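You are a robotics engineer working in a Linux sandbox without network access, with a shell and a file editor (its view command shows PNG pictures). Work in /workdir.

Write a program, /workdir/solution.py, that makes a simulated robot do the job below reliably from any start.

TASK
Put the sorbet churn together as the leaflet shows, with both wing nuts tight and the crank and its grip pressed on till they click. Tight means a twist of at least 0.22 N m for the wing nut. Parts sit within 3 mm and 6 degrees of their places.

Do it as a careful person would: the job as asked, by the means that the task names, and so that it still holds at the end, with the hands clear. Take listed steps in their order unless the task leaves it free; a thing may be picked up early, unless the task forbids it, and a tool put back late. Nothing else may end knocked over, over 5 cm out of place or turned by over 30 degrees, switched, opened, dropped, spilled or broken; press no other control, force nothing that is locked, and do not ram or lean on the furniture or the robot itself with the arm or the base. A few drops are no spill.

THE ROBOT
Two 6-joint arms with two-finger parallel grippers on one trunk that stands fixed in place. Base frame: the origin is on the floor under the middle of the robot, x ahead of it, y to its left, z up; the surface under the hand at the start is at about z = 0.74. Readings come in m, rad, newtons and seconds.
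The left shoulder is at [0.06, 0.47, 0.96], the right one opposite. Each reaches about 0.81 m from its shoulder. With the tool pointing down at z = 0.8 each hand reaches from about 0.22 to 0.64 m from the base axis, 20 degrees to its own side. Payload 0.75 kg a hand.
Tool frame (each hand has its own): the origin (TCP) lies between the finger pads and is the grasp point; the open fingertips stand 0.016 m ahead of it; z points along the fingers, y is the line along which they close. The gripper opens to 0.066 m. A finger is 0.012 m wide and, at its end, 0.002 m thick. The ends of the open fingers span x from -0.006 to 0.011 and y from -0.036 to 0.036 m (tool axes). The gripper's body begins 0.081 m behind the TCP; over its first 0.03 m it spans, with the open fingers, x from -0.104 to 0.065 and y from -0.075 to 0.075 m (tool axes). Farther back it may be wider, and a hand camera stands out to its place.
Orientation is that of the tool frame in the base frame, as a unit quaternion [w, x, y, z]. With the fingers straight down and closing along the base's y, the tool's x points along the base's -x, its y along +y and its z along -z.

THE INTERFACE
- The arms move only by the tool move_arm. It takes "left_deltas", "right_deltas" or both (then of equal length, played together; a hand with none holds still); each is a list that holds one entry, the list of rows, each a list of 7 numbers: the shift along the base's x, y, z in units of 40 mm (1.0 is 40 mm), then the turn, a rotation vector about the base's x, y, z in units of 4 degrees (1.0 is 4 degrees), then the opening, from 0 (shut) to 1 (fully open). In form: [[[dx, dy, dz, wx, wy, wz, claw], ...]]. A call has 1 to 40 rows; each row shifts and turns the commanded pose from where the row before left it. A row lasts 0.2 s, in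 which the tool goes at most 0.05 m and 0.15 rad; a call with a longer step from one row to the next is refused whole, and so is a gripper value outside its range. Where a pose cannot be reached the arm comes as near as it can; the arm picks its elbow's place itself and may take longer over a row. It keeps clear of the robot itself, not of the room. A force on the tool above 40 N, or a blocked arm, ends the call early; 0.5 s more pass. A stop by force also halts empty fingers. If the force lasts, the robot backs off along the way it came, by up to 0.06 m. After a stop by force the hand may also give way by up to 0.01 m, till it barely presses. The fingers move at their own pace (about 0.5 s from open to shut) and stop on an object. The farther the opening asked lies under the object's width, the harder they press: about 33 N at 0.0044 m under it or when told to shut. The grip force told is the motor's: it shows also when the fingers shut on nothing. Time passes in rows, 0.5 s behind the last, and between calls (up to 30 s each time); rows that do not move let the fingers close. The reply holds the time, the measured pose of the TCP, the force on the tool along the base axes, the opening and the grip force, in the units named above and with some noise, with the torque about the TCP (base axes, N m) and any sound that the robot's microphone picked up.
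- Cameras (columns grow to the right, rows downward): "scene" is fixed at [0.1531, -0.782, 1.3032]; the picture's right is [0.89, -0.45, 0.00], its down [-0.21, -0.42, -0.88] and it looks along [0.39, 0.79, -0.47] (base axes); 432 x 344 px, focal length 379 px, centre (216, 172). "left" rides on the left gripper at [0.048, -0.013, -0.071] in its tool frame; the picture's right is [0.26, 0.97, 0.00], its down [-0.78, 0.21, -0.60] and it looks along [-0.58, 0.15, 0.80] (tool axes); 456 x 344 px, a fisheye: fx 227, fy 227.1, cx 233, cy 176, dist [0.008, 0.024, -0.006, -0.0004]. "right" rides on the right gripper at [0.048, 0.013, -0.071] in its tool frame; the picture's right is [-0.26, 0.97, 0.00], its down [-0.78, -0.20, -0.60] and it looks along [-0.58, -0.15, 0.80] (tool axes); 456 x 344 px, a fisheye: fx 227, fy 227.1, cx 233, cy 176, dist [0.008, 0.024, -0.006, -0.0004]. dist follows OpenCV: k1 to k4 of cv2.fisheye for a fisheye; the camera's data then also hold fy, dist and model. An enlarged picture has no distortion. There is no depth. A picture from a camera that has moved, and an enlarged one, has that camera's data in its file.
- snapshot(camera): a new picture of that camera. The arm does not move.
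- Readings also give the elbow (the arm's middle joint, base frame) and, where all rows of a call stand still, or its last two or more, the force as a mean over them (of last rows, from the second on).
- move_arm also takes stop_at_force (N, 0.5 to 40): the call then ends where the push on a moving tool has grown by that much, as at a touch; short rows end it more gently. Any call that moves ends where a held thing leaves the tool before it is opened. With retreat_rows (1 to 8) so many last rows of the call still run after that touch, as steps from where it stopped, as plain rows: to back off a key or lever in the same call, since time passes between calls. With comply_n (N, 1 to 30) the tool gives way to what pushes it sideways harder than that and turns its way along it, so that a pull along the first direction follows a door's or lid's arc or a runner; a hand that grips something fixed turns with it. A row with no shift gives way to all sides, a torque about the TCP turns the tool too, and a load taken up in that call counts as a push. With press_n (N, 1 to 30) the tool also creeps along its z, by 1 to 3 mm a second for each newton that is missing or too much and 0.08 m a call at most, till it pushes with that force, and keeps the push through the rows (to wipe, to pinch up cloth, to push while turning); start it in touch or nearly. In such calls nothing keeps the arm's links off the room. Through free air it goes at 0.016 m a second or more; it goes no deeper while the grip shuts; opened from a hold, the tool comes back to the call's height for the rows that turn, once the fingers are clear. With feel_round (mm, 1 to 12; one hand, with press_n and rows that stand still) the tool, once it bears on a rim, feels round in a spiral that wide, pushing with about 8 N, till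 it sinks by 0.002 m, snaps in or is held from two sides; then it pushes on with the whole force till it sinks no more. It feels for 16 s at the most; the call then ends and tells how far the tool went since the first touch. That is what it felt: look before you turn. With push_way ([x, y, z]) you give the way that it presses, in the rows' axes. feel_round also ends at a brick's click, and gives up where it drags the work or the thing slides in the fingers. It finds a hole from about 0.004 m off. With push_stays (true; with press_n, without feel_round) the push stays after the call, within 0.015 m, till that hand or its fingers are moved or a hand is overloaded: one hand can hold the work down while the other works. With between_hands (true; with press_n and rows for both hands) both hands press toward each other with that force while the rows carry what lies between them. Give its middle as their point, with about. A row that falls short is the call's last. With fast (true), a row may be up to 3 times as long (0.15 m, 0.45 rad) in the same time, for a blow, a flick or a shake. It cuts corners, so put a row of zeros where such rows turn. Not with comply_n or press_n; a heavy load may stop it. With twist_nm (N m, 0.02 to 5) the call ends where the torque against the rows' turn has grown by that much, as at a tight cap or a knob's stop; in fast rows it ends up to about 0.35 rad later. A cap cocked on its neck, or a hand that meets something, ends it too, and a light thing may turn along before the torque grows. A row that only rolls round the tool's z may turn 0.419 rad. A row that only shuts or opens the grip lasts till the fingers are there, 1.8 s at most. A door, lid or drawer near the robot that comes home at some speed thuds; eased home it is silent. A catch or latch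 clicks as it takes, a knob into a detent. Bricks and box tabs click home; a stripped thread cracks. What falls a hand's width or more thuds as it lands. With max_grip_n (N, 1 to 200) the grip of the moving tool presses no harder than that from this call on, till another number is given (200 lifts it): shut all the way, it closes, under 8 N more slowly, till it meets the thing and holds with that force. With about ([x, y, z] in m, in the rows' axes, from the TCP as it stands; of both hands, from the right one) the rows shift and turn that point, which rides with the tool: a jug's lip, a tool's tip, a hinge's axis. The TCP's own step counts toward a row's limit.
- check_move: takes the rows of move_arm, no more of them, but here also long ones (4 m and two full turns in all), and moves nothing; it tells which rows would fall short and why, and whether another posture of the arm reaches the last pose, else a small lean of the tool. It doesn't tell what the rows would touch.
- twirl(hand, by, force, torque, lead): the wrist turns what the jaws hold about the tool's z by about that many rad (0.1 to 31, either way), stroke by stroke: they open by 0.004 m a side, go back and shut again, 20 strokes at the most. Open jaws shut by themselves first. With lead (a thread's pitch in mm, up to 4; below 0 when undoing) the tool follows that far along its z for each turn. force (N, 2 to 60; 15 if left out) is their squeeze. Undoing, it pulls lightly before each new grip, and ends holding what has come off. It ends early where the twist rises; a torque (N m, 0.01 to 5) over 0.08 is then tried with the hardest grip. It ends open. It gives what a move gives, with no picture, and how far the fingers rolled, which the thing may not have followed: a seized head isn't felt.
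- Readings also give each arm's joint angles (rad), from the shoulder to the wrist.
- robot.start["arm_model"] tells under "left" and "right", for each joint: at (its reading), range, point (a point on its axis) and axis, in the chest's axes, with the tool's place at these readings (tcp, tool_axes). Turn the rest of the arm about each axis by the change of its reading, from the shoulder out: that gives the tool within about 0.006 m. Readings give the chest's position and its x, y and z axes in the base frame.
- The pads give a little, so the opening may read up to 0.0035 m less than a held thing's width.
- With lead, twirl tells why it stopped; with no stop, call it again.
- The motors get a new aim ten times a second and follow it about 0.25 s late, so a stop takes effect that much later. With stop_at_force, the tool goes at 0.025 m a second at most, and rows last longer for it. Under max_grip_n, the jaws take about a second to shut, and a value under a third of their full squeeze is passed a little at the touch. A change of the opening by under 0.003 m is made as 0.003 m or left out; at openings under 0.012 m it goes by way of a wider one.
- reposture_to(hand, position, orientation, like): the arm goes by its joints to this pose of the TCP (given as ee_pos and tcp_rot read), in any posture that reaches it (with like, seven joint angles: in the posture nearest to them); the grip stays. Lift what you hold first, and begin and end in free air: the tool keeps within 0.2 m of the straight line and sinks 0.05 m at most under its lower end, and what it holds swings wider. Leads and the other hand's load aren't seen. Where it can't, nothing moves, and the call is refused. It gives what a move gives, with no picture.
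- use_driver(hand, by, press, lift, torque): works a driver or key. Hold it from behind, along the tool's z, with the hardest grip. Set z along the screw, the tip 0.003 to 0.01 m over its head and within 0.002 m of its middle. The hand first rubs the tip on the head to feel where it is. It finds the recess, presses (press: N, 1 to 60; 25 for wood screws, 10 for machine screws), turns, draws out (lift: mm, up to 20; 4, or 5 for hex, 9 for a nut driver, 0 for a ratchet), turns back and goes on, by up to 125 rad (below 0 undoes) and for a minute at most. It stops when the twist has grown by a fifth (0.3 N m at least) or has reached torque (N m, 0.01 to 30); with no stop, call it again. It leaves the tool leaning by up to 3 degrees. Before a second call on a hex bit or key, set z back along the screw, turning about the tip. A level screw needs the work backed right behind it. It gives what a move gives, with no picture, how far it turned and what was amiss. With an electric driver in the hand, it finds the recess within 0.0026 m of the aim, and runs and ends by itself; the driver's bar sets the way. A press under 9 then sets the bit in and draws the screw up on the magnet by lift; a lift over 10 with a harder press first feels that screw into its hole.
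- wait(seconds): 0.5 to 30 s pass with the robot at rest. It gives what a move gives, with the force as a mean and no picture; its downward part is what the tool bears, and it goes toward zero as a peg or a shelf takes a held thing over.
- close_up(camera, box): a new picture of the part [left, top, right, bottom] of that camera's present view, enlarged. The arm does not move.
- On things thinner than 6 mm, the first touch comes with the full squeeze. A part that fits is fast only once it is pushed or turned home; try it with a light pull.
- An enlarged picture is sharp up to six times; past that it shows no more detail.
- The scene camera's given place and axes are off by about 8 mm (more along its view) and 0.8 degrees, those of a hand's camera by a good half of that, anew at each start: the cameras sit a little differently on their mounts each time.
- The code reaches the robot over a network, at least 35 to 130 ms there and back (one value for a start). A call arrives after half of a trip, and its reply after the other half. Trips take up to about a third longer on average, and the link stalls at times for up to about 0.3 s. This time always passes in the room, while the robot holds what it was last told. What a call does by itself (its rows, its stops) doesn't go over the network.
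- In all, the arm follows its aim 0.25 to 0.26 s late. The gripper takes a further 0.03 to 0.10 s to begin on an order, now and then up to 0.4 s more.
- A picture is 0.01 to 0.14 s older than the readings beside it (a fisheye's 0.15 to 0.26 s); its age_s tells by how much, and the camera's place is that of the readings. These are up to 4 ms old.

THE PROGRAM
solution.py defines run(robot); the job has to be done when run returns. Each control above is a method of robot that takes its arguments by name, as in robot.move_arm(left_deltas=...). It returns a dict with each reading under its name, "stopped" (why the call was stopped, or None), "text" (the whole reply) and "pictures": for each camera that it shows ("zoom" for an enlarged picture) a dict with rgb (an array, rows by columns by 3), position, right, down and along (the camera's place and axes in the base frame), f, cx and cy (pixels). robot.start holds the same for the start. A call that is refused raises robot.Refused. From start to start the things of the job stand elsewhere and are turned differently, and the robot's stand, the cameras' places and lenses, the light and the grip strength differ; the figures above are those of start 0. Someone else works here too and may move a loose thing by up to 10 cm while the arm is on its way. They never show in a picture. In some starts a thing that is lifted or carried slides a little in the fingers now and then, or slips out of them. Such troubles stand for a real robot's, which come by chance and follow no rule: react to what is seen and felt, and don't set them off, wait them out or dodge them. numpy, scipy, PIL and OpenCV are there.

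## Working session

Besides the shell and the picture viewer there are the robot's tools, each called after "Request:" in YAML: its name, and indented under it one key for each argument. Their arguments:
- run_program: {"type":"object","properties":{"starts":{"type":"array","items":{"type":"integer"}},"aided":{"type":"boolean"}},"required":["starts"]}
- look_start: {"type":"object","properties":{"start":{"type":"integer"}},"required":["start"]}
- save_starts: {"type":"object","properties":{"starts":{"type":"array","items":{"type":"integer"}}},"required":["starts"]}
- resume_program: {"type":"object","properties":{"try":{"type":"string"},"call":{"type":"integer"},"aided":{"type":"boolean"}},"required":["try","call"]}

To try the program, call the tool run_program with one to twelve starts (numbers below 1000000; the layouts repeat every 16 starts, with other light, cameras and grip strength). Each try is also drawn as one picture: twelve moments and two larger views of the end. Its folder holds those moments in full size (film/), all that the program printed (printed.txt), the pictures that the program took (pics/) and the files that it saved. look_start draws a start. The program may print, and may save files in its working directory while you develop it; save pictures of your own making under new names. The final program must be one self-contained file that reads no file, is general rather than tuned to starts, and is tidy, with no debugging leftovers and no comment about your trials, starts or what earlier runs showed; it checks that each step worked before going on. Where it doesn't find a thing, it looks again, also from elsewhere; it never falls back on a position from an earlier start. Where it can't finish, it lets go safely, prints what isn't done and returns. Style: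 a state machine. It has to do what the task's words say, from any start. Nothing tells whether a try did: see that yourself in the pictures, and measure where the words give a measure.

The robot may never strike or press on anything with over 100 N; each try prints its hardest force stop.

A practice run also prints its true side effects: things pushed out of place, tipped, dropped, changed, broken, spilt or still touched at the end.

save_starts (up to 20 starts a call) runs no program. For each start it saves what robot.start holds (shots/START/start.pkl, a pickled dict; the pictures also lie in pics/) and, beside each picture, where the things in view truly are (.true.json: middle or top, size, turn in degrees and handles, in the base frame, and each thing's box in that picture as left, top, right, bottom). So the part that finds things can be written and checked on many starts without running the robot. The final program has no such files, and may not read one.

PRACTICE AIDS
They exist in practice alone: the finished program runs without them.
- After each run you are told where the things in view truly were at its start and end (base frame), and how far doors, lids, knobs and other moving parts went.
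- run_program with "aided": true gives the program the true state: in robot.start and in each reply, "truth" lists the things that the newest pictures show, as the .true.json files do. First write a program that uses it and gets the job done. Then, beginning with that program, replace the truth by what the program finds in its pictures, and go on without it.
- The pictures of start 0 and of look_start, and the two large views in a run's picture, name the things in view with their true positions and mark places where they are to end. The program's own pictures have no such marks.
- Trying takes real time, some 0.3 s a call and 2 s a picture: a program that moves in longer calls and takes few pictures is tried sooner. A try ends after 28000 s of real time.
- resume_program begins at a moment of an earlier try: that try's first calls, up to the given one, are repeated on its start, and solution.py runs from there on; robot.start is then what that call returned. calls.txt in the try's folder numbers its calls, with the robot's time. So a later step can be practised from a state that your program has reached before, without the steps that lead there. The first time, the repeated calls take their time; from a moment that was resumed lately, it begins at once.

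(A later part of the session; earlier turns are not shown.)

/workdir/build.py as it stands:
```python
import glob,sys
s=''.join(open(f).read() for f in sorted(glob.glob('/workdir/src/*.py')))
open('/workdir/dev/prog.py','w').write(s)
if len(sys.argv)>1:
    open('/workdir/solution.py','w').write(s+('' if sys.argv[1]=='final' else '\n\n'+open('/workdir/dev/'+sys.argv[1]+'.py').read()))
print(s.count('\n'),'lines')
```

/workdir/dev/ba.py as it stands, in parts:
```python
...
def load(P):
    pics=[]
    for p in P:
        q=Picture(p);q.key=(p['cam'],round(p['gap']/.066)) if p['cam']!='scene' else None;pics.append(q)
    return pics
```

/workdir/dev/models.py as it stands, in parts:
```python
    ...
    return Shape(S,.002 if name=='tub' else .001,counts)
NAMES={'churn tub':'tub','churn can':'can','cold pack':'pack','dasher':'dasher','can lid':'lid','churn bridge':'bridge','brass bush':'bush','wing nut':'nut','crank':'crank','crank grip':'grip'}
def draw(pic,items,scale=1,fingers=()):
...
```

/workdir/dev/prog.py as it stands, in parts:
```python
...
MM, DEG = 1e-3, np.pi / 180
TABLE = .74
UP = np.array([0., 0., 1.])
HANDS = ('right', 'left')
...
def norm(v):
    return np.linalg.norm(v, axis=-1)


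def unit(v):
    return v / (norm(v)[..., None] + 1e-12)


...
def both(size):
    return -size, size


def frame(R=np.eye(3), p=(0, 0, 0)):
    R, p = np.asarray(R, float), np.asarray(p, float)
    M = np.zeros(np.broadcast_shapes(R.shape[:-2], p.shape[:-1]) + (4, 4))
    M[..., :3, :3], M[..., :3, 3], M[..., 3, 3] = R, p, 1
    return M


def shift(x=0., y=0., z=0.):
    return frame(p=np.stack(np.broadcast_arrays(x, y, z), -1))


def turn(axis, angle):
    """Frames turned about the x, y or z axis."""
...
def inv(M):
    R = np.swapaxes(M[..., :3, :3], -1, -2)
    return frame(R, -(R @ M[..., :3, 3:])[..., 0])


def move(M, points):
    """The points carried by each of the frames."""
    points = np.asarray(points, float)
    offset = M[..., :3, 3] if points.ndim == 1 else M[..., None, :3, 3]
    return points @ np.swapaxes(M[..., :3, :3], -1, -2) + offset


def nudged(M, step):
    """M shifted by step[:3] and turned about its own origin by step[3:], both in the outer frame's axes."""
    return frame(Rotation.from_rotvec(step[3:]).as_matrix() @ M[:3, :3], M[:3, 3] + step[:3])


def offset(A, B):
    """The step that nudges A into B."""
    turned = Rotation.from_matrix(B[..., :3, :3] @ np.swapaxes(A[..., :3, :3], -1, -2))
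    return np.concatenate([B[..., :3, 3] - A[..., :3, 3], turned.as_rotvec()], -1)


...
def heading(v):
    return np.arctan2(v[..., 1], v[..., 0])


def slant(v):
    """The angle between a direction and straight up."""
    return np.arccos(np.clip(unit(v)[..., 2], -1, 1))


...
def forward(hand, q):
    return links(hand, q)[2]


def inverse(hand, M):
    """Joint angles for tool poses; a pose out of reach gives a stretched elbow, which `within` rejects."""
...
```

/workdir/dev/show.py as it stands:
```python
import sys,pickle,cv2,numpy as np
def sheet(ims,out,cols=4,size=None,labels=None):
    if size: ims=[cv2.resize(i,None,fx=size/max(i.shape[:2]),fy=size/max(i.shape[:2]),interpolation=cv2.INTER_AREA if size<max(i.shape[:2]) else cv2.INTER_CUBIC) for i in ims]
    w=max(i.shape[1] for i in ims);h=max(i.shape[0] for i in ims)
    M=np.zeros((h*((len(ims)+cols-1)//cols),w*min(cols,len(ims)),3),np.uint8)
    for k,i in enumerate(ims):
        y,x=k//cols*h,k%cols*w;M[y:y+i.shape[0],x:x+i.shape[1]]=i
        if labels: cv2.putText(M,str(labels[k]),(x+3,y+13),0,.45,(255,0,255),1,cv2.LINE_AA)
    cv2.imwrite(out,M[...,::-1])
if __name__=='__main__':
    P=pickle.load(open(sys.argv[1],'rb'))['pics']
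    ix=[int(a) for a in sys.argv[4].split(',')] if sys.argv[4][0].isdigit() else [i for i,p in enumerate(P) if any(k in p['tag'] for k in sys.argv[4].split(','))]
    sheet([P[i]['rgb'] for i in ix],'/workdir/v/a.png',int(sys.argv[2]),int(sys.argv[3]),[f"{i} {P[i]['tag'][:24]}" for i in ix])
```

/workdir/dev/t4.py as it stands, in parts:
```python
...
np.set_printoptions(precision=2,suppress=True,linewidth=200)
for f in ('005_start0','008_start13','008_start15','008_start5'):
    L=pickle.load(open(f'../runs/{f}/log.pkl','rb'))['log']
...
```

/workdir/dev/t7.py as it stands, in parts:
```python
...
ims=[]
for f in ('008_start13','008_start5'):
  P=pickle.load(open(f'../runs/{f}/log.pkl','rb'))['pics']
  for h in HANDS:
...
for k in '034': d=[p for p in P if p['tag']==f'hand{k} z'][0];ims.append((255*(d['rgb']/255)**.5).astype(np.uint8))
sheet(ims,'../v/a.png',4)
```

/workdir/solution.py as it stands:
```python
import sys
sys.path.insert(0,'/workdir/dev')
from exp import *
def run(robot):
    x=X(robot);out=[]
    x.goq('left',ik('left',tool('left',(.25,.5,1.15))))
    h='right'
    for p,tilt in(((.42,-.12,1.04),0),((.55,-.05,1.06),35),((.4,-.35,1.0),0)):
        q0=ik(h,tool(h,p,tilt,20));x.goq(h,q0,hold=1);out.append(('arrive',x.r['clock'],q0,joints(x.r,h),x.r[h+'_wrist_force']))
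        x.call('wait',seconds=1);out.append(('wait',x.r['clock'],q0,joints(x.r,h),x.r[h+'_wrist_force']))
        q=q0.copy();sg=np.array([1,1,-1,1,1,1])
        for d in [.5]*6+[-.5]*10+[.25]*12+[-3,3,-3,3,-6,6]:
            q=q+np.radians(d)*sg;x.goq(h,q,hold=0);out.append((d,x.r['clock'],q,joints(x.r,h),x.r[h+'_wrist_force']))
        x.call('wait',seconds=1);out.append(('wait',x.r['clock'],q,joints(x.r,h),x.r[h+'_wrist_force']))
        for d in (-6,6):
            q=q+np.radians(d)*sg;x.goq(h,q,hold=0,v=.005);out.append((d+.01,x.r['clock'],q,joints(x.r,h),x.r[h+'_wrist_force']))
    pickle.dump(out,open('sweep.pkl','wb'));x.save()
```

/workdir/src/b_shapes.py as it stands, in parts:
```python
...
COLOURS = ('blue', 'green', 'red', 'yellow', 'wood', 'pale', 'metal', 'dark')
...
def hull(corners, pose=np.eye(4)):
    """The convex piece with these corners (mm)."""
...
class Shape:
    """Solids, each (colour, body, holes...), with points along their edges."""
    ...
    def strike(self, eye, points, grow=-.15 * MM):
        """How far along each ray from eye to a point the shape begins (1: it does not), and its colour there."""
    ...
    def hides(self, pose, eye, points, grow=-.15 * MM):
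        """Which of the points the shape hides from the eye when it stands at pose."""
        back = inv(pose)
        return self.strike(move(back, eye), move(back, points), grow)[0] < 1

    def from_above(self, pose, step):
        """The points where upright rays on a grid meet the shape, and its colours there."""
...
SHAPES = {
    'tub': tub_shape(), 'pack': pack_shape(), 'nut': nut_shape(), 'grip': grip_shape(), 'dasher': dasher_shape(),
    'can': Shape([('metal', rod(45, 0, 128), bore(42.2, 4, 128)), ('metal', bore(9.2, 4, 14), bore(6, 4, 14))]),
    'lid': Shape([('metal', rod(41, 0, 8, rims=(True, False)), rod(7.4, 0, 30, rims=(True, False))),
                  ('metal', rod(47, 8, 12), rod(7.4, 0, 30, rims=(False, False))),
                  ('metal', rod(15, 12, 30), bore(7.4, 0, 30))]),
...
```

View /workdir/v/a.png

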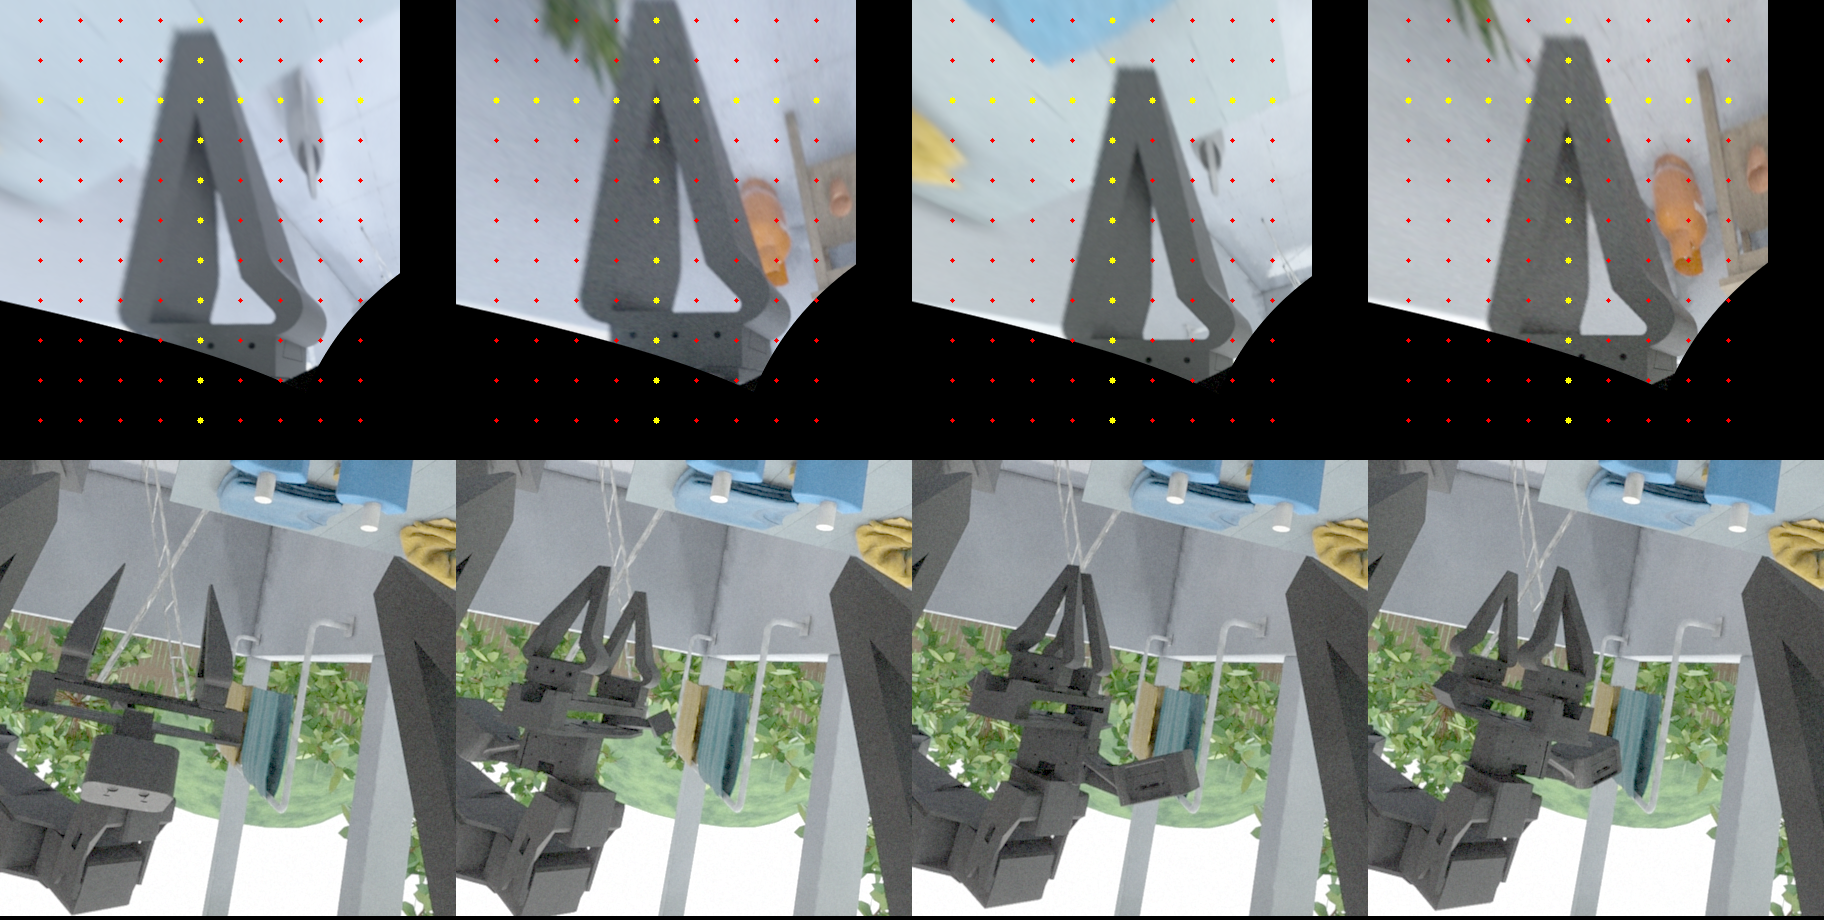

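```bash
cd /workdir; cat >> src/b_shapes.py <<'E'

FINGER_CORNERS = [(x, y, z) for xs, thick, z in (((-5, 5), 2, 16), ((-16, 17), 18, -38), ((-20, 27), 20, -53), ((-20, 27), 20, -62))
                  for x in xs for y in (0, thick)]
FINGER = Shape([('dark', hull(FINGER_CORNERS))], 6 * MM)
OPEN = .066


def fingers(tool, gap):
    """The two fingers of a tool as (shape, pose)."""
    return [(FINGER, tool @ np.diag([1., k, 1, 1]) @ shift(y=gap / 2)) for k in both(1)]
E
cat > src/c_vision.py <<'E'


# ---------------------------------------------------------------------------------------------------- pictures

TABLE_TINT = np.array([.88, 1.02, 1.1])


def remap(image, uv):
    return cv2.remap(image, uv.astype(np.float32), None, cv2.INTER_LINEAR, borderMode=cv2.BORDER_REPLICATE)


class Picture:
    """One picture of a hand camera, with the camera's pose and the fingers that stand in its view."""

    def __init__(self, data, gain):
        self.rgb = np.clip(data['rgb'] * gain, 0, 255).astype(np.uint8)
        self.f, self.lens = data['f'], data.get('dist')
        self.centre = np.array([data['cx'], data['cy']]) - .5
        self.size = np.array(self.rgb.shape[1::-1])
        self.smooth = cv2.GaussianBlur(np.sqrt(self.rgb.astype(np.float32) * 255 + 400), (0, 0), .8)
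        h, s, v = np.moveaxis(cv2.cvtColor(cv2.GaussianBlur(self.rgb, (0, 0), .7), cv2.COLOR_RGB2HSV), 2, 0)
        self.colours = np.array([(h > 94) & (h < 116) & (s > 100) & (v > 40), (h > 50) & (h < 90) & (s > 75) & (v > 20),
                                 ((h < 6) | (h > 170)) & (s > 90) & (v > 40), (h > 19) & (h < 35) & (s > 75) & (v > 50),
                                 (h > 5) & (h < 21) & (s > 60) & (v > 25), (s < 50) & (v > 130), s < 90, v < 85])
        self.pose, self.fingers = np.eye(4), []

    @property
    def eye(self):
        return self.pose[:3, 3]

    def project(self, points):
        c = (points - self.eye) @ self.pose[:3, :3]
        if self.lens is None:
            return self.centre + self.f * c[..., :2] / np.maximum(c[..., 2:], 1e-4)
        angle = slant(c)
        angle = angle * np.polyval(np.r_[self.lens[::-1], 1], np.minimum(angle ** 2, 3))
        return self.centre + self.f * unit(c[..., :2]) * angle[..., None]

    def inside(self, uv, margin=3):
        shown = np.all((uv > margin) & (uv < self.size - 1 - margin), -1)
        return shown if self.lens is None else shown & (norm(uv - self.centre) < 1.03 * self.f)

    def shows(self, points, others=()):
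        """Which points lie in the picture, hidden neither by the fingers nor by other things."""
        shown = self.inside(self.project(points))
        for things, grow in ((self.fingers, 1.2 * MM), (others, .3 * MM)):
            for shape, pose in things:
                shown[shown] = ~shape.hides(pose, self.eye, points[shown], grow)
        return shown

    def outline(self, shape, pose, others=(), most=500):
        """The shape's visible edge points: places, pixels, normals in the picture, colours and edge numbers."""
        eye = move(inv(pose), self.eye)
        own, direction, colour, edge = shape.edges(eye)
        points = move(pose, own)
        uv = self.project(points)
        along = (self.project(points + 1e-4 * direction @ pose[:3, :3].T) - uv) * 1e4
        k = np.flatnonzero(self.inside(uv) & (norm(along) * norm(points - self.eye) > .2 * self.f))
        cell = (uv[k] // 4).astype(int)
        k = np.sort(k[np.unique((edge[k] * 1000 + cell[:, 0]) * 1000 + cell[:, 1], return_index=True)[1]])
        k = k[shape.strike(eye, own[k])[0] == 1]
        k = k[::1 + len(k) // most]
        k = k[self.shows(points[k], others)]
        return points[k], uv[k], unit(along[k])[:, ::-1] * (1, -1), colour[k], edge[k]

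    def peaks(self, uv, normal, colour, reach):
        """Offsets and strengths of the picture's best edges along each normal, next to the right colour."""
        steps = np.arange(-reach - 3, reach + 4)
        line = uv[:, None] + steps[:, None] * normal[:, None]
        sides = [remap(self.smooth, line + k * normal[:, None, ::-1] * (1, -1)) for k in (-1.5, 0, 1.5)]
        mean = sum(sides) / 3
        rise = norm(mean[:, 3:-1] - mean[:, 1:-3]) / 2
        before, here, after = rise[:, :-2], rise[:, 1:-1], rise[:, 2:]
        across = norm(sides[2] - sides[0])[:, 3:-3] / 3
        clean = np.maximum(here - 1.5 * across - .7, 0) * ((here > before) & (here >= after))
        at = np.clip(line.round().astype(int), 0, self.size - 1)
        match = self.colours[colour[:, None], at[..., 1], at[..., 0]]
        strength = clean / (clean + 5) * (.1 + .9 * (match[:, :-6] | match[:, 3:-3] | match[:, 6:]))
        where = steps[3:-3] + np.clip(.5 * (before - after) / np.minimum(before - 2 * here + after, -1e-6), -1, 1)
        best = np.argsort(-strength, 1)[:, :6]
        return np.take_along_axis(where, best, 1), np.take_along_axis(strength, best, 1)


def doubt(pose, spread, about=None):
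    """The covariance of a pose that may be off by spread (three mm, three degrees) in the axes of a frame."""
    about = frame(p=pose[:3, 3]) if about is None else about
    A = np.kron(np.eye(2), about[:3, :3])
    A[:3, 3:] = np.cross(about[:3, :3].T, pose[:3, 3] - about[:3, 3]).T
    A *= np.multiply(spread, [MM] * 3 + [DEG] * 3)
    return A @ A.T


class Fit:
    """A shape's pose drawn onto the edges of pictures, from a guess with a covariance and from coarse to fine."""

    def __init__(self, shape, guess, covariance, pictures, others=(), coarse=3 * MM, fine=.25 * MM):
        self.pose, self.quality, self.count, self.information = guess, 0., 0, np.zeros((6, 6))
        prior = np.linalg.inv(covariance)
        for blur in np.geomspace(coarse, fine, 2 + int(np.log2(coarse / fine))):
            rows = [row for picture in pictures for row in self.rows(picture, shape, others, blur)]
            if not rows:
                self.quality = 0.
                break
            J, where, strength, sigma, noise = (np.concatenate(column) for column in zip(*rows))
            step, back = np.zeros(6), prior @ offset(self.pose, guess)
            for _ in range(5):
                near = strength * np.exp(-.5 * ((where - (J @ step)[:, None]) / sigma[:, None]) ** 2)
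                total = near.sum(1) + 1e-12
                trust = total / (total + .3)
                weighted = J.T * trust / noise
                self.information = weighted @ J
                step = np.linalg.solve(self.information + prior, weighted @ ((near * where).sum(1) / total) + back)
            self.pose, self.quality, self.count = nudged(self.pose, step), trust.mean(), len(trust)
        self.covariance = np.linalg.inv(self.information + prior)

    def rows(self, picture, shape, others, blur):
        points, uv, normal, colour, edge = picture.outline(shape, self.pose, others)
        if len(points) < 8:
            return []
        scale = picture.f / norm(points - picture.eye)
        sigma = np.clip(blur * scale, .9, 30)
        slope = np.array([((picture.project(points + 1e-5 * e) - uv) * normal).sum(1) * 1e5 for e in np.eye(3)]).T
        noise = sigma ** 2 + np.minimum(np.bincount(edge)[edge], 30) * ((.12 * MM * scale) ** 2 + .02)
        return [(np.c_[slope, np.cross(points - self.pose[:3, 3], slope)],
                 *picture.peaks(uv, normal, colour, int(2.5 * np.median(sigma)) + 2), sigma, noise)]


# ------------------------------------------------------------------------------------------------------ search

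class Chart:
    """Pictures laid out as top views of a piece of the table at any height, to slide templates over."""
    STEP, LEVEL, COARSE = 2 * MM, 6 * MM, 4

    def __init__(self, pictures, low, high):
        self.pictures, self.layers, self.looks = pictures, {}, {}
        self.low = np.array(low, float)
        self.cells = np.ceil((high - self.low) / self.STEP / self.COARSE).astype(int) * self.COARSE
        axes = [self.low[k] + self.STEP * (np.arange(0, self.cells[k], self.COARSE) + (self.COARSE - 1) / 2) for k in range(2)]
        self.grid = np.stack(np.meshgrid(*axes, [TABLE], indexing='ij'), -1).reshape(len(axes[0]), -1, 3)

    def views(self, level):
        """Each picture with the pixels of the cells at a level, and how much it counts there."""
        points = self.grid + UP * level * self.LEVEL
        if level not in self.looks:
            self.looks[level] = [p.shows(points.reshape(-1, 3)).reshape(points.shape[:2]) for p in self.pictures]
        for picture, shown in zip(self.pictures, self.looks[level]):
            if shown.any():
                steep = np.maximum(unit(picture.eye - points)[..., 2], 0) ** 2
                weight = cv2.erode(np.float32(shown * steep), np.ones((2, 2)))
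                yield picture, *(cv2.resize(np.float32(a), self.cells[::-1]) for a in (picture.project(points), weight))

    def layer(self, level, channel):
        """The pictures' mean at a level: of a colour, or of the edges (channels -1, -2: their doubled angle)."""
        if (level, channel) not in self.layers:
            channels = (channel,) if channel >= 0 else (-1, -2)
            total, weights = np.zeros((len(channels), *self.cells), np.float32), np.full(self.cells, .05, np.float32)
            for picture, uv, weight in self.views(level):
                if channel >= 0:
                    total += weight * remap(np.float32(picture.colours[channel]), uv)
                else:
                    view = cv2.GaussianBlur(remap(picture.smooth, uv), (0, 0), .6)
                    gx, gy = (cv2.Sobel(view, -1, k, 1 - k) / 8 for k in range(2))
                    xx, yy, xy = (cv2.transform(a * b, np.ones((1, 3))) for a, b in ((gx, gx), (gy, gy), (gx, gy)))
                    total += np.array([xx - yy, 2 * xy]) * weight / (xx + yy + 40)
                weights += weight
            for c, values in zip(channels, total / weights):
                self.layers[level, c] = values
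        return self.layers[level, channel]

    def template(self, shape, rest):
        """Points of a resting shape that show from above: level edges with their normals, and colours."""
        eye = move(inv(rest), UP * 9)
        own, direction, _, _ = shape.edges(eye)
        points, direction = move(rest, own), direction @ rest[:3, :3].T
        k = np.flatnonzero((shape.strike(eye, own)[0] == 1) & (abs(direction[:, 2]) < .5))
        k = k[np.argsort(-points[k, 2].round(3), kind='stable')]
        angle = heading(direction) + np.pi / 2
        cells = np.c_[points[k, :2] // (1.2 * self.STEP), np.round(2 * angle[k] / np.pi) % 2]
        k = np.sort(k[np.unique(cells, axis=0, return_index=True)[1]])
        k = k[::1 + len(k) // 90]
        tops, colours = shape.from_above(rest, shape.radius / 14)
        bright = np.flatnonzero(colours < COLOURS.index('metal'))
        bright = bright[::1 + len(bright) // 40]
        return points[k], angle[k], tops[bright], colours[bright]

    def slide(self, points, channels, weights):
        """The weighted sum of the layers under a template's points, for the template at each cell."""
        total = np.zeros(self.cells, np.float32)
        steps = (points / (self.STEP, self.STEP, self.LEVEL)).round().astype(int)
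        for (i, j, level), channel, weight in zip(steps, channels, weights):
            to, source = ((slice(max(k * i, 0), self.cells[0] + min(k * i, 0)),
                           slice(max(k * j, 0), self.cells[1] + min(k * j, 0))) for k in both(1))
            total[to] += np.float32(weight) * self.layer(level, channel)[source]
        return total

    def find(self, shape, rest, yaws, count, allowed=True):
        """The best places of a resting shape, as (score, pose)."""
        edges, normals, tops, colours = self.template(shape, rest)
        best, turned = np.full(self.cells, -9, np.float32), np.zeros(self.cells, np.float32)
        for yaw in yaws:
            R, angles = turn('z', yaw), 2 * (normals + yaw)
            score = self.slide(np.tile(move(R, edges), (2, 1)), np.repeat((-1, -2), len(edges)),
                               np.r_[np.cos(angles), np.sin(angles)] / len(edges))
            if len(tops):
                score = (score + .2) * self.slide(move(R, tops), colours, np.full(len(tops), 1 / len(tops)))
            turned[score > best] = yaw
            best = np.maximum(best, score)
        best, found = np.where(allowed, best, -9), []
        for _ in range(count):
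            cell = np.unravel_index(best.argmax(), best.shape)
            found.append((best[cell], shift(*self.low + self.STEP * np.array(cell), TABLE) @ turn('z', turned[cell]) @ rest))
            cv2.circle(best, (int(cell[1]), int(cell[0])), int(min(.6 * shape.radius, .025) / self.STEP), -9, -1)
        return found


# ------------------------------------------------------------------------------------------------- calibration

class Calibration:
    """How an arm's joints and its camera's mount differ from what the robot tells."""
    SPREAD = np.r_[np.array([1, 1, 1.2, 2.5, 2.5, 2.5]) * DEG, [3 * MM] * 3, [.5 * DEG] * 3]

    def __init__(self, hand, told_mount):
        self.hand, self.told_mount = hand, told_mount
        self.set(np.zeros(12))

    def set(self, errors):
        self.errors, self.mount = errors, nudged(self.told_mount, errors[6:])

    def true(self, read):
        """The true pose of the tool for a pose that is read."""
        return forward(self.hand, inverse(self.hand, read) + self.errors[:6])


def calibrate(sightings, tub):
    """Sets the arms' errors from views of the tub, each (calibration, read pose, tub in the camera, whitening)."""
    arms = list(dict.fromkeys(sighting[0] for sighting in sightings))

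    def apply(x):
        for k, arm in enumerate(arms):
            arm.set(x[3 + 12 * k:15 + 12 * k] * Calibration.SPREAD)
        return nudged(tub, np.array([x[0], x[1], 0, 0, 0, 10 * x[2]]) * MM)

    def misfit(x):
        pose = apply(x)
        return np.concatenate([whiten @ offset(seen, inv(arm.true(read) @ arm.mount) @ pose)
                               for arm, read, seen, whiten in sightings] + [x[3:]])

    start = np.concatenate([np.zeros(3)] + [arm.errors / Calibration.SPREAD for arm in arms])
    result = least_squares(misfit, start, loss='soft_l1', f_scale=2, max_nfev=12, diff_step=None)
    return apply(result.x), norm(result.fun[:6 * len(sightings)].reshape(-1, 6))
E
python3 build.py
cat > dev/dv.py <<'E'
import pickle,time,json,sys
from prog import *
from show import sheet
np.set_printoptions(precision=1,suppress=True,linewidth=200)
def draw(pic,items,scale=1,fing=False):
    im=cv2.resize(pic.rgb,None,fx=scale,fy=scale,interpolation=cv2.INTER_CUBIC)
    for i,(s,M) in enumerate(items):
        uv=pic.outline(s,M,[a for j,a in enumerate(items) if j!=i],3000)[1]
        for u in (uv+.5)*scale-.5: cv2.circle(im,(int(u[0]*16),int(u[1]*16)),10,(255,0,255),-1,cv2.LINE_AA,4)
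    if fing:
        for s,M in pic.fingers:
            for u in (pic.project(move(M,s.points))+.5)*scale-.5:
                if abs(u).max()<3000: cv2.circle(im,(int(u[0]*16),int(u[1]*16)),12,(0,255,0),-1,cv2.LINE_AA,4)
    return im
def told(d): return frame(Rotation.from_matrix(np.array([d['right'],d['down'],d['along']]).T).as_matrix(),d['position'])
def fmt(v): return np.r_[v[:3]/MM,v[3:]/DEG]
NAMES={'churn tub':'tub','churn can':'can','cold pack':'pack','dasher':'dasher','can lid':'lid','churn bridge':'bridge','brass bush':'bush','wing nut':'nut','crank':'crank','crank grip':'grip'}
E
cat > dev/t8.py <<'E'
from dv import *
MT={'left':frame(Rotation.from_rotvec(np.array([-31.17,-23.97,72.43])*DEG).as_matrix(),(.0482,-.0127,-.0713)),'right':frame(Rotation.from_rotvec(np.array([-25.68,-33.37,100.76])*DEG).as_matrix(),(.0481,.0127,-.071))}
def gainof(d):
    p=Picture(d,1);p.pose=told(d);g=np.stack(np.meshgrid(np.arange(.36,.7,.01),np.arange(-.42,.42,.01),[TABLE]),-1).reshape(-1,3)
    uv=p.project(g);uv=uv[p.inside(uv)].astype(int);c=p.rgb[uv[:,1],uv[:,0]].astype(float);c=c[(c.max(1)>70)&(c.max(1)<250)]
    r=c/c.mean(1,keepdims=True);m=np.median(r,0)
    for k in range(5): m=r[norm(r-m)<.1].mean(0)
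    return TABLE_TINT/m
def mk(d,cal,gain):
    p=Picture(d,gain[d['cam']]);c=cal[d['cam']];p.read=told(d)@inv(c.told_mount);t=c.true(p.read);p.pose=t@c.mount;p.fingers=fingers(t,d['gap']);return p
if __name__=='__main__':
  for f in ('008_start13','008_start15','008_start5'):
    P=pickle.load(open(f'../runs/{f}/log.pkl','rb'))['pics'];t0=time.time()
    cal={h:Calibration(h,MT[h]) for h in HANDS};gain={h:gainof([p for p in P if p['tag']==h+'s0'][0]) for h in HANDS}
    tub=None;S=[];ims=[];TUB=SHAPES['tub']
    for h in HANDS:
        for i in range(8):
            pics=[mk(d,cal,gain) for d in P if d['tag'].split()[0]==f'{h}{i}']
            if tub is None: ch=Chart(pics[:1],(.25,-.3),(.85,.35));yaws=np.arange(0,180,7.5)*DEG
            else: ch=Chart(pics[:1],tub[:2,3]-.2,tub[:2,3]+.2);yaws=heading(tub[:,0])+np.array([-6,0,6])*DEG
            sc,g=ch.find(TUB,np.eye(4),yaws,1)[0]
            F=Fit(TUB,g,doubt(g,(10,10,10,3,3,5)),pics[:1],coarse=6*MM,fine=1.5*MM)
            F=Fit(TUB,F.pose,doubt(g,(10,10,10,3,3,5)),pics,coarse=1.5*MM)
            cam=pics[0].pose;A=np.kron(np.eye(2),cam[:3,:3].T)
            cov=A@(F.covariance+doubt(F.pose,(.5,.5,.5,.1,.1,.1),cam))@A.T
            S.append((cal[h],pics[0].read,inv(cam)@F.pose,np.linalg.cholesky(np.linalg.inv(cov)).T))
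            if tub is None: tub=g
            pre=fmt(offset(tub,F.pose))
            tub,res=calibrate(S,tub)
            print(h,i,'%.2f %.2f'%(sc,F.quality),pre,fmt(np.sqrt(np.diag(F.covariance))),res[-1].round(1))
            ims.append(draw(pics[1],[(TUB,F.pose)]))
    print(f,res,tub[:2,3]/MM,heading(tub[:,0])/DEG,[(t['centre'],t['yaw']) for t in P[0]['truth'] if t['name']=='churn tub'],time.time()-t0)
    for h in HANDS: print(h,cal[h].errors[:6]/DEG,fmt(cal[h].errors[6:]))
    pickle.dump((cal,gain,tub),open(f'cal_{f}.pkl','wb'))
  sheet(ims[:8],'../v/a.png',4)
E
cd dev; python3 t8.py
```

```text
584 lines
right 0 0.70 0.50 [ 2.6  2.6 -3.6  0.2 -0.4 -0.9] [0.3 0.3 0.3 0.1 0.1 0.1] 0.1
right 1 0.39 0.50 [-11.6   7.1   2.1  -0.3   0.1   0.5] [0.2 0.4 0.4 0.1 0.1 0.1] 0.3
right 2 0.32 0.47 [ 2.1  1.5  2.7  0.2 -0.1  0. ] [0.3 0.4 0.3 0.1 0.1 0.1] 0.6
right 3 0.34 0.48 [ 1.5  0.2  2.2  0.  -0.3  0.1] [0.3 0.4 0.2 0.1 0.1 0.1] 0.9
right 4 0.56 0.50 [-1.   0.3 -0.3  0.2 -0.   0.1] [0.3 0.2 0.3 0.1 0.1 0.1] 0.9
right 5 0.36 0.47 [ 0.7  0.1  0.1  0.   0.1 -0.1] [0.2 0.5 0.3 0.1 0.1 0.1] 1.1
right 6 0.36 0.46 [-0.3 -0.4  1.  -0.1 -0.1 -0.3] [0.4 0.3 0.2 0.1 0.1 0.2] 1.6
right 7 0.36 0.46 [-0.2 -0.8 -0.  -0.2  0.1  0.1] [0.2 0.4 0.3 0.1 0.1 0.1] 1.7
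left 0 0.62 0.48 [16.1 13.8  6.8  3.6 -0.  -2.8] [0.4 0.3 0.4 0.1 0.1 0.1] 0.1
left 1 0.35 0.50 [-3.6 -9.7  5.1 -0.5 -0.4 -0.3] [0.2 0.3 0.2 0.1 0.1 0.1] 0.7
left 2 0.55 0.48 [ 2.   1.2 -0.   0.  -0.4  0.2] [0.4 0.2 0.2 0.1 0.1 0.1] 1.2
left 3 0.44 0.44 [ 1.2 -2.   2.7  0.  -0.2 -0.2] [0.4 0.3 0.3 0.1 0.1 0.1] 1.1
left 4 0.56 0.46 [ 0.3 -1.4  0.9 -0.  -0.1  0.1] [0.3 0.4 0.4 0.1 0.1 0.1] 1.2
left 5 0.32 0.44 [ 0.9  1.8  1.9  0.5 -0.3  0.2] [0.4 0.3 0.2 0.1 0.1 0.2] 3.3
left 6 0.66 0.55 [-0.6  1.1 -1.   0.7  0.2  0.2] [0.3 0.3 0.2 0.2 0.1 0.1] 3.9
left 7 0.54 0.46 [ 1.4 -1.5  1.1 -0.1 -0.1  0.1] [0.3 0.4 0.4 0.1 0.1 0.1] 1.9
008_start13 [1.3 1.  1.8 1.6 0.6 1.4 2.2 2.1 1.9 2.1 1.9 1.6 1.5 3.4 4.1 1.9] [539.9 152.7] 96.19640347652117 [([0.539, 0.152, 0.839], -84.0)] 17.87714195251465
right [-0.5  0.1 -0.3  1.   0.5 -0.8] [ 5.7  1.  -2.9 -0.2  0.1 -0. ]
left [ 0.1  0.2 -0.4 -0.1  0.3  3.9] [ 1.   1.7 -5.1 -0.6  0.1 -0.2]
right 0 0.61 0.49 [ 4.8 -5.5  2.3 -1.  -1.9 -1.9] [0.2 0.3 0.3 0.1 0.1 0.1] 0.1
right 1 0.51 0.51 [ -6.3 -16.9   8.3   0.9  -0.4   0.7] [0.2 0.3 0.2 0.1 0.1 0.1] 2.5
right 2 0.49 0.48 [-3.9 -4.6  1.2 -0.3 -0.6 -0.6] [0.4 0.2 0.3 0.1 0.1 0.1] 1.7
right 3 0.41 0.53 [ 3.8 -0.4  3.7 -0.1 -1.  -1. ] [0.2 0.4 0.2 0.1 0.1 0.1] 2.6
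right 4 0.35 0.50 [ 1.8 -4.4 -1.4 -0.4  0.  -0.4] [0.3 0.3 0.2 0.1 0.1 0.1] 2.5
right 5 0.53 0.52 [-0.9 -0.6  0.4 -0.3  0.1  0.2] [0.2 0.4 0.3 0.1 0.1 0.1] 2.0
right 6 0.49 0.51 [ 1.5 -1.2 -1.2  0.  -0.4  0.1] [0.3 0.2 0.2 0.1 0.1 0.1] 3.6
right 7 0.30 0.50 [-0.   0.1 -0.8 -0.3 -0.   0.3] [0.3 0.3 0.2 0.1 0.1 0.1] 3.1
left 0 0.31 0.53 [ 20.8 -12.8  14.   -1.8  -0.2   0.5] [0.2 0.4 0.2 0.1 0.1 0.2] 0.1
left 1 0.60 0.49 [ 7.9  1.6  4.7  0.  -0.4  0.6] [0.4 0.2 0.3 0.1 0.1 0.1] 1.5
left 2 0.54 0.51 [-2.6 -5.9  1.8  0.1  0.2  0.4] [0.2 0.3 0.2 0.1 0.1 0.1] 2.3
left 3 0.53 0.53 [ 2.1  0.5 -0.6 -0.2  0.1  0.5] [0.2 0.4 0.2 0.1 0.1 0.1] 1.7
left 4 0.54 0.51 [ 1.8  0.4  0.5  0.1 -0.  -0. ] [0.3 0.2 0.3 0.1 0.1 0.1] 1.5
left 5 0.56 0.52 [ 0.3  0.5 -0.9  0.1 -0.1  0.2] [0.2 0.4 0.2 0.1 0.1 0.1] 0.9
left 6 0.67 0.49 [-1.2  0.  -0.5  0.1  0.3 -0.1] [0.3 0.4 0.3 0.1 0.1 0.1] 1.8
left 7 0.47 0.51 [ 0.9  0.5  0.9  0.2 -0.2 -0.1] [0.3 0.2 0.3 0.1 0.1 0.1] 1.9
008_start15 [4.5 2.2 3.2 5.2 4.4 2.6 3.  3.6 1.9 3.1 3.1 1.9 1.3 1.2 1.8 1.9] [458.  -53.3] 1.4225673244210097 [([0.464, -0.052, 0.839], 2.0)] 18.24590492248535
right [-1.  -0.  -0.5  2.   3.5 -2. ] [-6.4  1.7  8.9  0.1 -0.2 -0.1]
left [ 1.   0.   0.1 -1.9  0.5 -0.1] [-1.   2.1 -0.6 -0.4  0.2 -0. ]
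right 0 0.48 0.48 [-0.3 -1.1 11.   1.7  1.1 -0.4] [0.2 0.4 0.3 0.1 0.1 0.1] 0.1
right 1 0.52 0.50 [  7.  -20.6 -14.1  -2.5   0.3  -2.3] [0.4 0.3 0.3 0.1 0.1 0.1] 0.8
right 2 0.45 0.52 [ 0.2 -0.7  0.6 -0.1  0.3  0. ] [0.3 0.3 0.2 0.1 0.1 0.1] 1.1
right 3 0.44 0.53 [ 0.6  2.   2.2  0.2 -0.1 -0. ] [0.3 0.3 0.2 0.1 0.1 0.2] 0.4
right 4 0.47 0.51 [ 0.7 -0.7  0.8 -0.  -0.3 -0. ] [0.4 0.2 0.2 0.1 0.1 0.2] 1.3
right 5 0.49 0.48 [-0.4  1.   1.   0.1  0.2 -0.1] [0.2 0.4 0.3 0.1 0.1 0.1] 1.4
right 6 0.74 0.49 [ 1.5 -1.3  0.2 -0.1 -0.2 -0. ] [0.4 0.3 0.3 0.1 0.1 0.1] 1.6
right 7 0.52 0.52 [ 1.1 -0.5  0.7 -0.1 -0.2 -0. ] [0.4 0.2 0.2 0.1 0.1 0.2] 1.1
left 0 0.47 0.51 [-28.3   8.8   2.7  -0.1   1.3   0.3] [0.2 0.4 0.3 0.1 0.1 0.1] 1.3
left 1 0.45 0.50 [-2.6  2.2  0.8  0.4  0.1 -0.2] [0.3 0.4 0.4 0.1 0.1 0.1] 0.6
left 2 0.54 0.52 [-0.7  1.3  0.  -0.  -0.2 -0.3] [0.4 0.2 0.2 0.1 0.1 0.1] 1.8
left 3 0.38 0.50 [ 0.6 -3.3  2.2 -0.1 -0.2 -0.2] [0.3 0.2 0.2 0.1 0.1 0.1] 1.0
left 4 0.34 0.51 [-0.1 -1.2  1.5 -0.1 -0.1  0.3] [0.3 0.4 0.3 0.1 0.1 0.1] 1.7
left 5 0.62 0.50 [-0.5 -0.3 -0.7 -0.1  0.  -0.2] [0.3 0.2 0.3 0.1 0.1 0.1] 1.2
left 6 0.68 0.52 [ 0.   0.5 -0.3 -0.  -0.  -0.1] [0.3 0.2 0.2 0.1 0.1 0.1] 0.9
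left 7 0.43 0.50 [ 0.4 -0.   0.4 -0.   0.1  0.1] [0.2 0.4 0.3 0.1 0.1 0.1] 0.7
008_start5 [1.3 0.9 1.5 0.7 1.7 1.9 1.6 1.1 1.5 1.  1.9 2.4 1.7 1.2 0.9 0.7] [618.2  38.2] 110.08726654771327 [([0.613, 0.04, 0.839], -70.0)] 16.385346174240112
right [ 0.9  0.  -0.2 -3.  -0.9  1.6] [ 0.6  3.3  2.2  0.   0.2 -0. ]
left [ 0.2  0.2 -0.4 -0.5 -1.4 -0.1] [ 4.3 -1.   1.6 -0.1 -0.1  0. ]
```

```bash
cd /workdir/dev; cat > t9.py <<'E'
from t8 import *
ims=[]
for f in ('008_start13','008_start15','008_start5'):
    P=pickle.load(open(f'../runs/{f}/log.pkl','rb'))['pics'];cal,gain,tub=pickle.load(open(f'cal_{f}.pkl','rb'))
    for h in HANDS:
        for tag in ('f1','f0.2 fingers'):
            p=mk([d for d in P if d['tag']==h+tag][0],cal,gain);p.rgb=(255*(p.rgb/255)**.6).astype(np.uint8);ims.append(draw(p,[],1,True))
sheet(ims,'../v/a.png',4)
E
python3 t9.py
```

```text
(no output)
```

View /workdir/v/a.png

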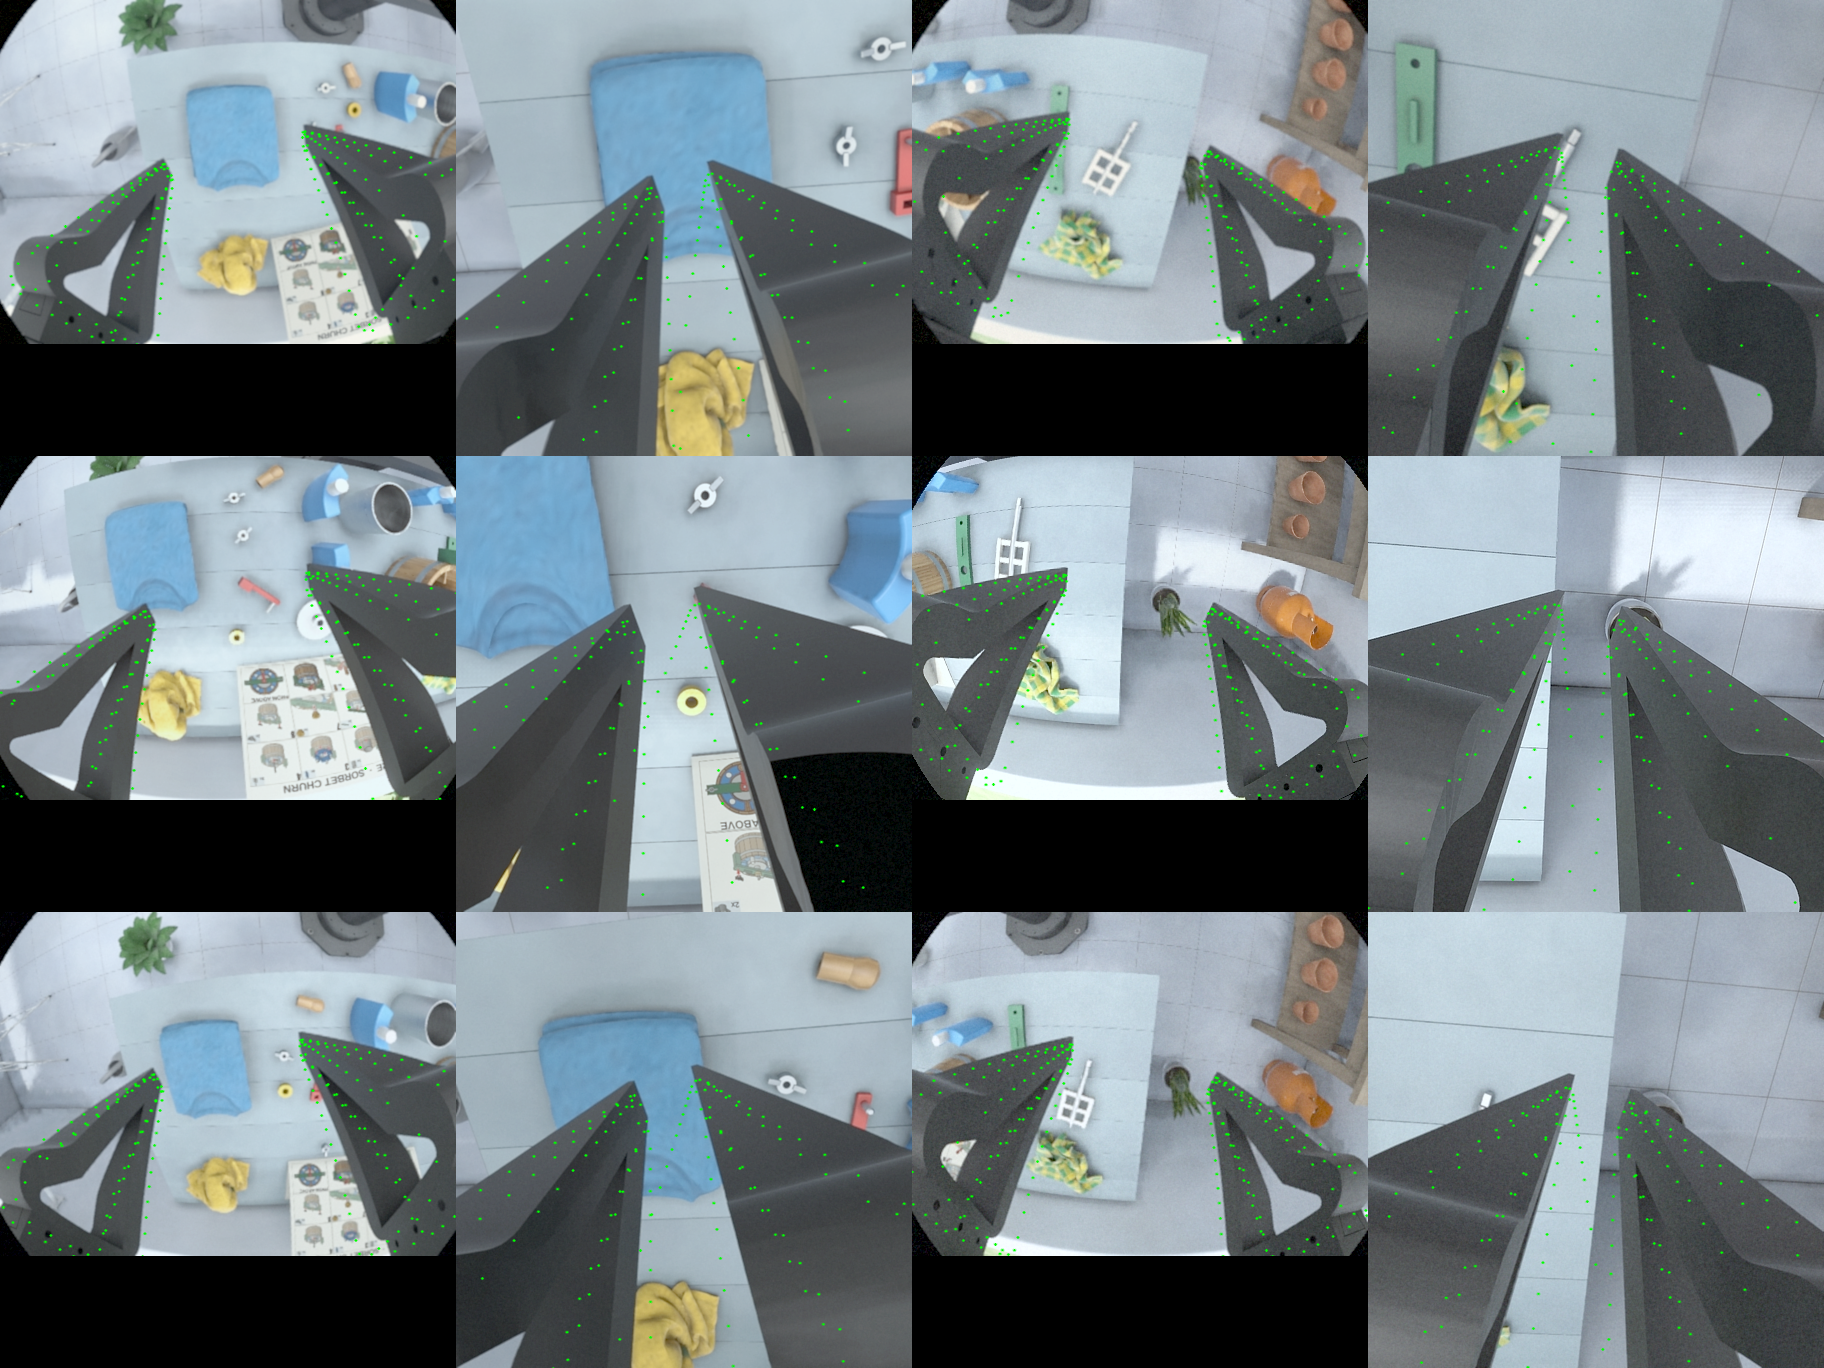

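```bash
cd /workdir/dev; cat > t10.py <<'E'
from t8 import *
from scipy.optimize import minimize
from scipy.ndimage import binary_fill_holes
D=[]
for f in ('008_start13','008_start15','008_start5'):
    P=pickle.load(open(f'../runs/{f}/log.pkl','rb'))['pics'];cal,gain,tub=pickle.load(open(f'cal_{f}.pkl','rb'))
    for h in HANDS:
        for tag in ('f1','f0.5','f0.2'):
            d=[d for d in P if d['tag']==h+tag][0];p=mk(d,cal,gain);p.pose=cal[h].mount
            v=p.rgb.max(2).astype(float);m=(v<105)&(p.rgb.max(2)-p.rgb.min(2)<22)
            m=cv2.morphologyEx(m.astype(np.uint8),cv2.MORPH_OPEN,np.ones((2,2)))
            u=np.stack(np.meshgrid(np.arange(456),np.arange(344)),-1);ok=p.inside(u)&(u[...,1]>60)
            m=binary_fill_holes(m&ok)
            D.append((p,d['gap'],m,ok))
def corners(x):
    lv=lambda a,b,c,d,z:[(i,j,z) for i in(a,b) for j in(c,d)]
    A=lv(x[0],x[1],x[2],x[2]+2,x[3]);B=lv(x[4],x[5],x[6],x[7],x[8]);C=lv(x[9],x[10],x[11],x[12],x[13]);E=lv(x[9],x[14],x[11],x[12],-64)
    return [A+B,B+C+E]
t=np.linspace(0,1,7)[:,None,None,None]
def rend(x,p,gap):
    im=np.zeros((344,456),np.uint8)
    for c in corners(x):
        c=np.array(c)*MM;c=(c[:,None]*t+c[None]*(1-t)).reshape(-1,3)
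        for k in both(1):
            uv=p.project((c+(0,gap/2,0))*(1,k,1));cv2.fillConvexPoly(im,cv2.convexHull((uv*16).astype(np.int32)),255,cv2.LINE_AA,4)
    return im/255
W=np.clip((300-np.arange(344))/100,.25,2)[:,None]**2
def cost(x): return sum((abs(rend(x,p,g)-m)*ok*W).sum() for p,g,m,ok in D)/len(D)
x=np.array([-5,6,0,17,-16,17,3,18,-38,-20,27,4,20,-53,24.]);c=cost(x);print(c)
for st in (2,1,1,.5,.25):
    for i in range(len(x)):
        for s in(1,-1):
            while True:
                y=x.copy();y[i]+=s*st;cy=cost(y)
                if cy<c: x,c=y,cy
                else: break
    print(c,x)
ims=[]
for p,g,m,ok in D[::2][:8]:
    im=(255*(p.rgb/255)**.6).astype(np.uint8);e=cv2.Canny((rend(x,p,g)*255).astype(np.uint8),100,200);im[e>0]=(0,255,0);ims.append(im)
sheet(ims,'../v/a.png',4)
E
time python3 t10.py
```

```text
22270.00711167756
16842.377005119826 [  1.  10.   2.  15. -18.  21.   5.  20. -38. -18.  33.  10.  22. -55.  24.]
15091.165630610023 [ -6.   7.   2.  16. -18.  21.   6.  22. -38. -34.  33.  10.  22. -54.  25.]
14896.558645381263 [ -6.   6.   2.  17. -20.  21.   6.  22. -38. -33.  33.  10.  22. -54.  25.]
14800.791931677559 [ -5.5   6.    1.5  17.5 -19.   21.    6.5  22.  -38.  -34.   32.5  10.   22.5 -53.5  24. ]
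14771.165201176469 [ -5.2   6.    1.2  17.8 -19.8  21.    6.5  22.  -38.  -33.5  32.2  10.   22.8 -53.2  23.5]
real	0m9.554s
user	0m9.474s
sys	0m0.260s
```

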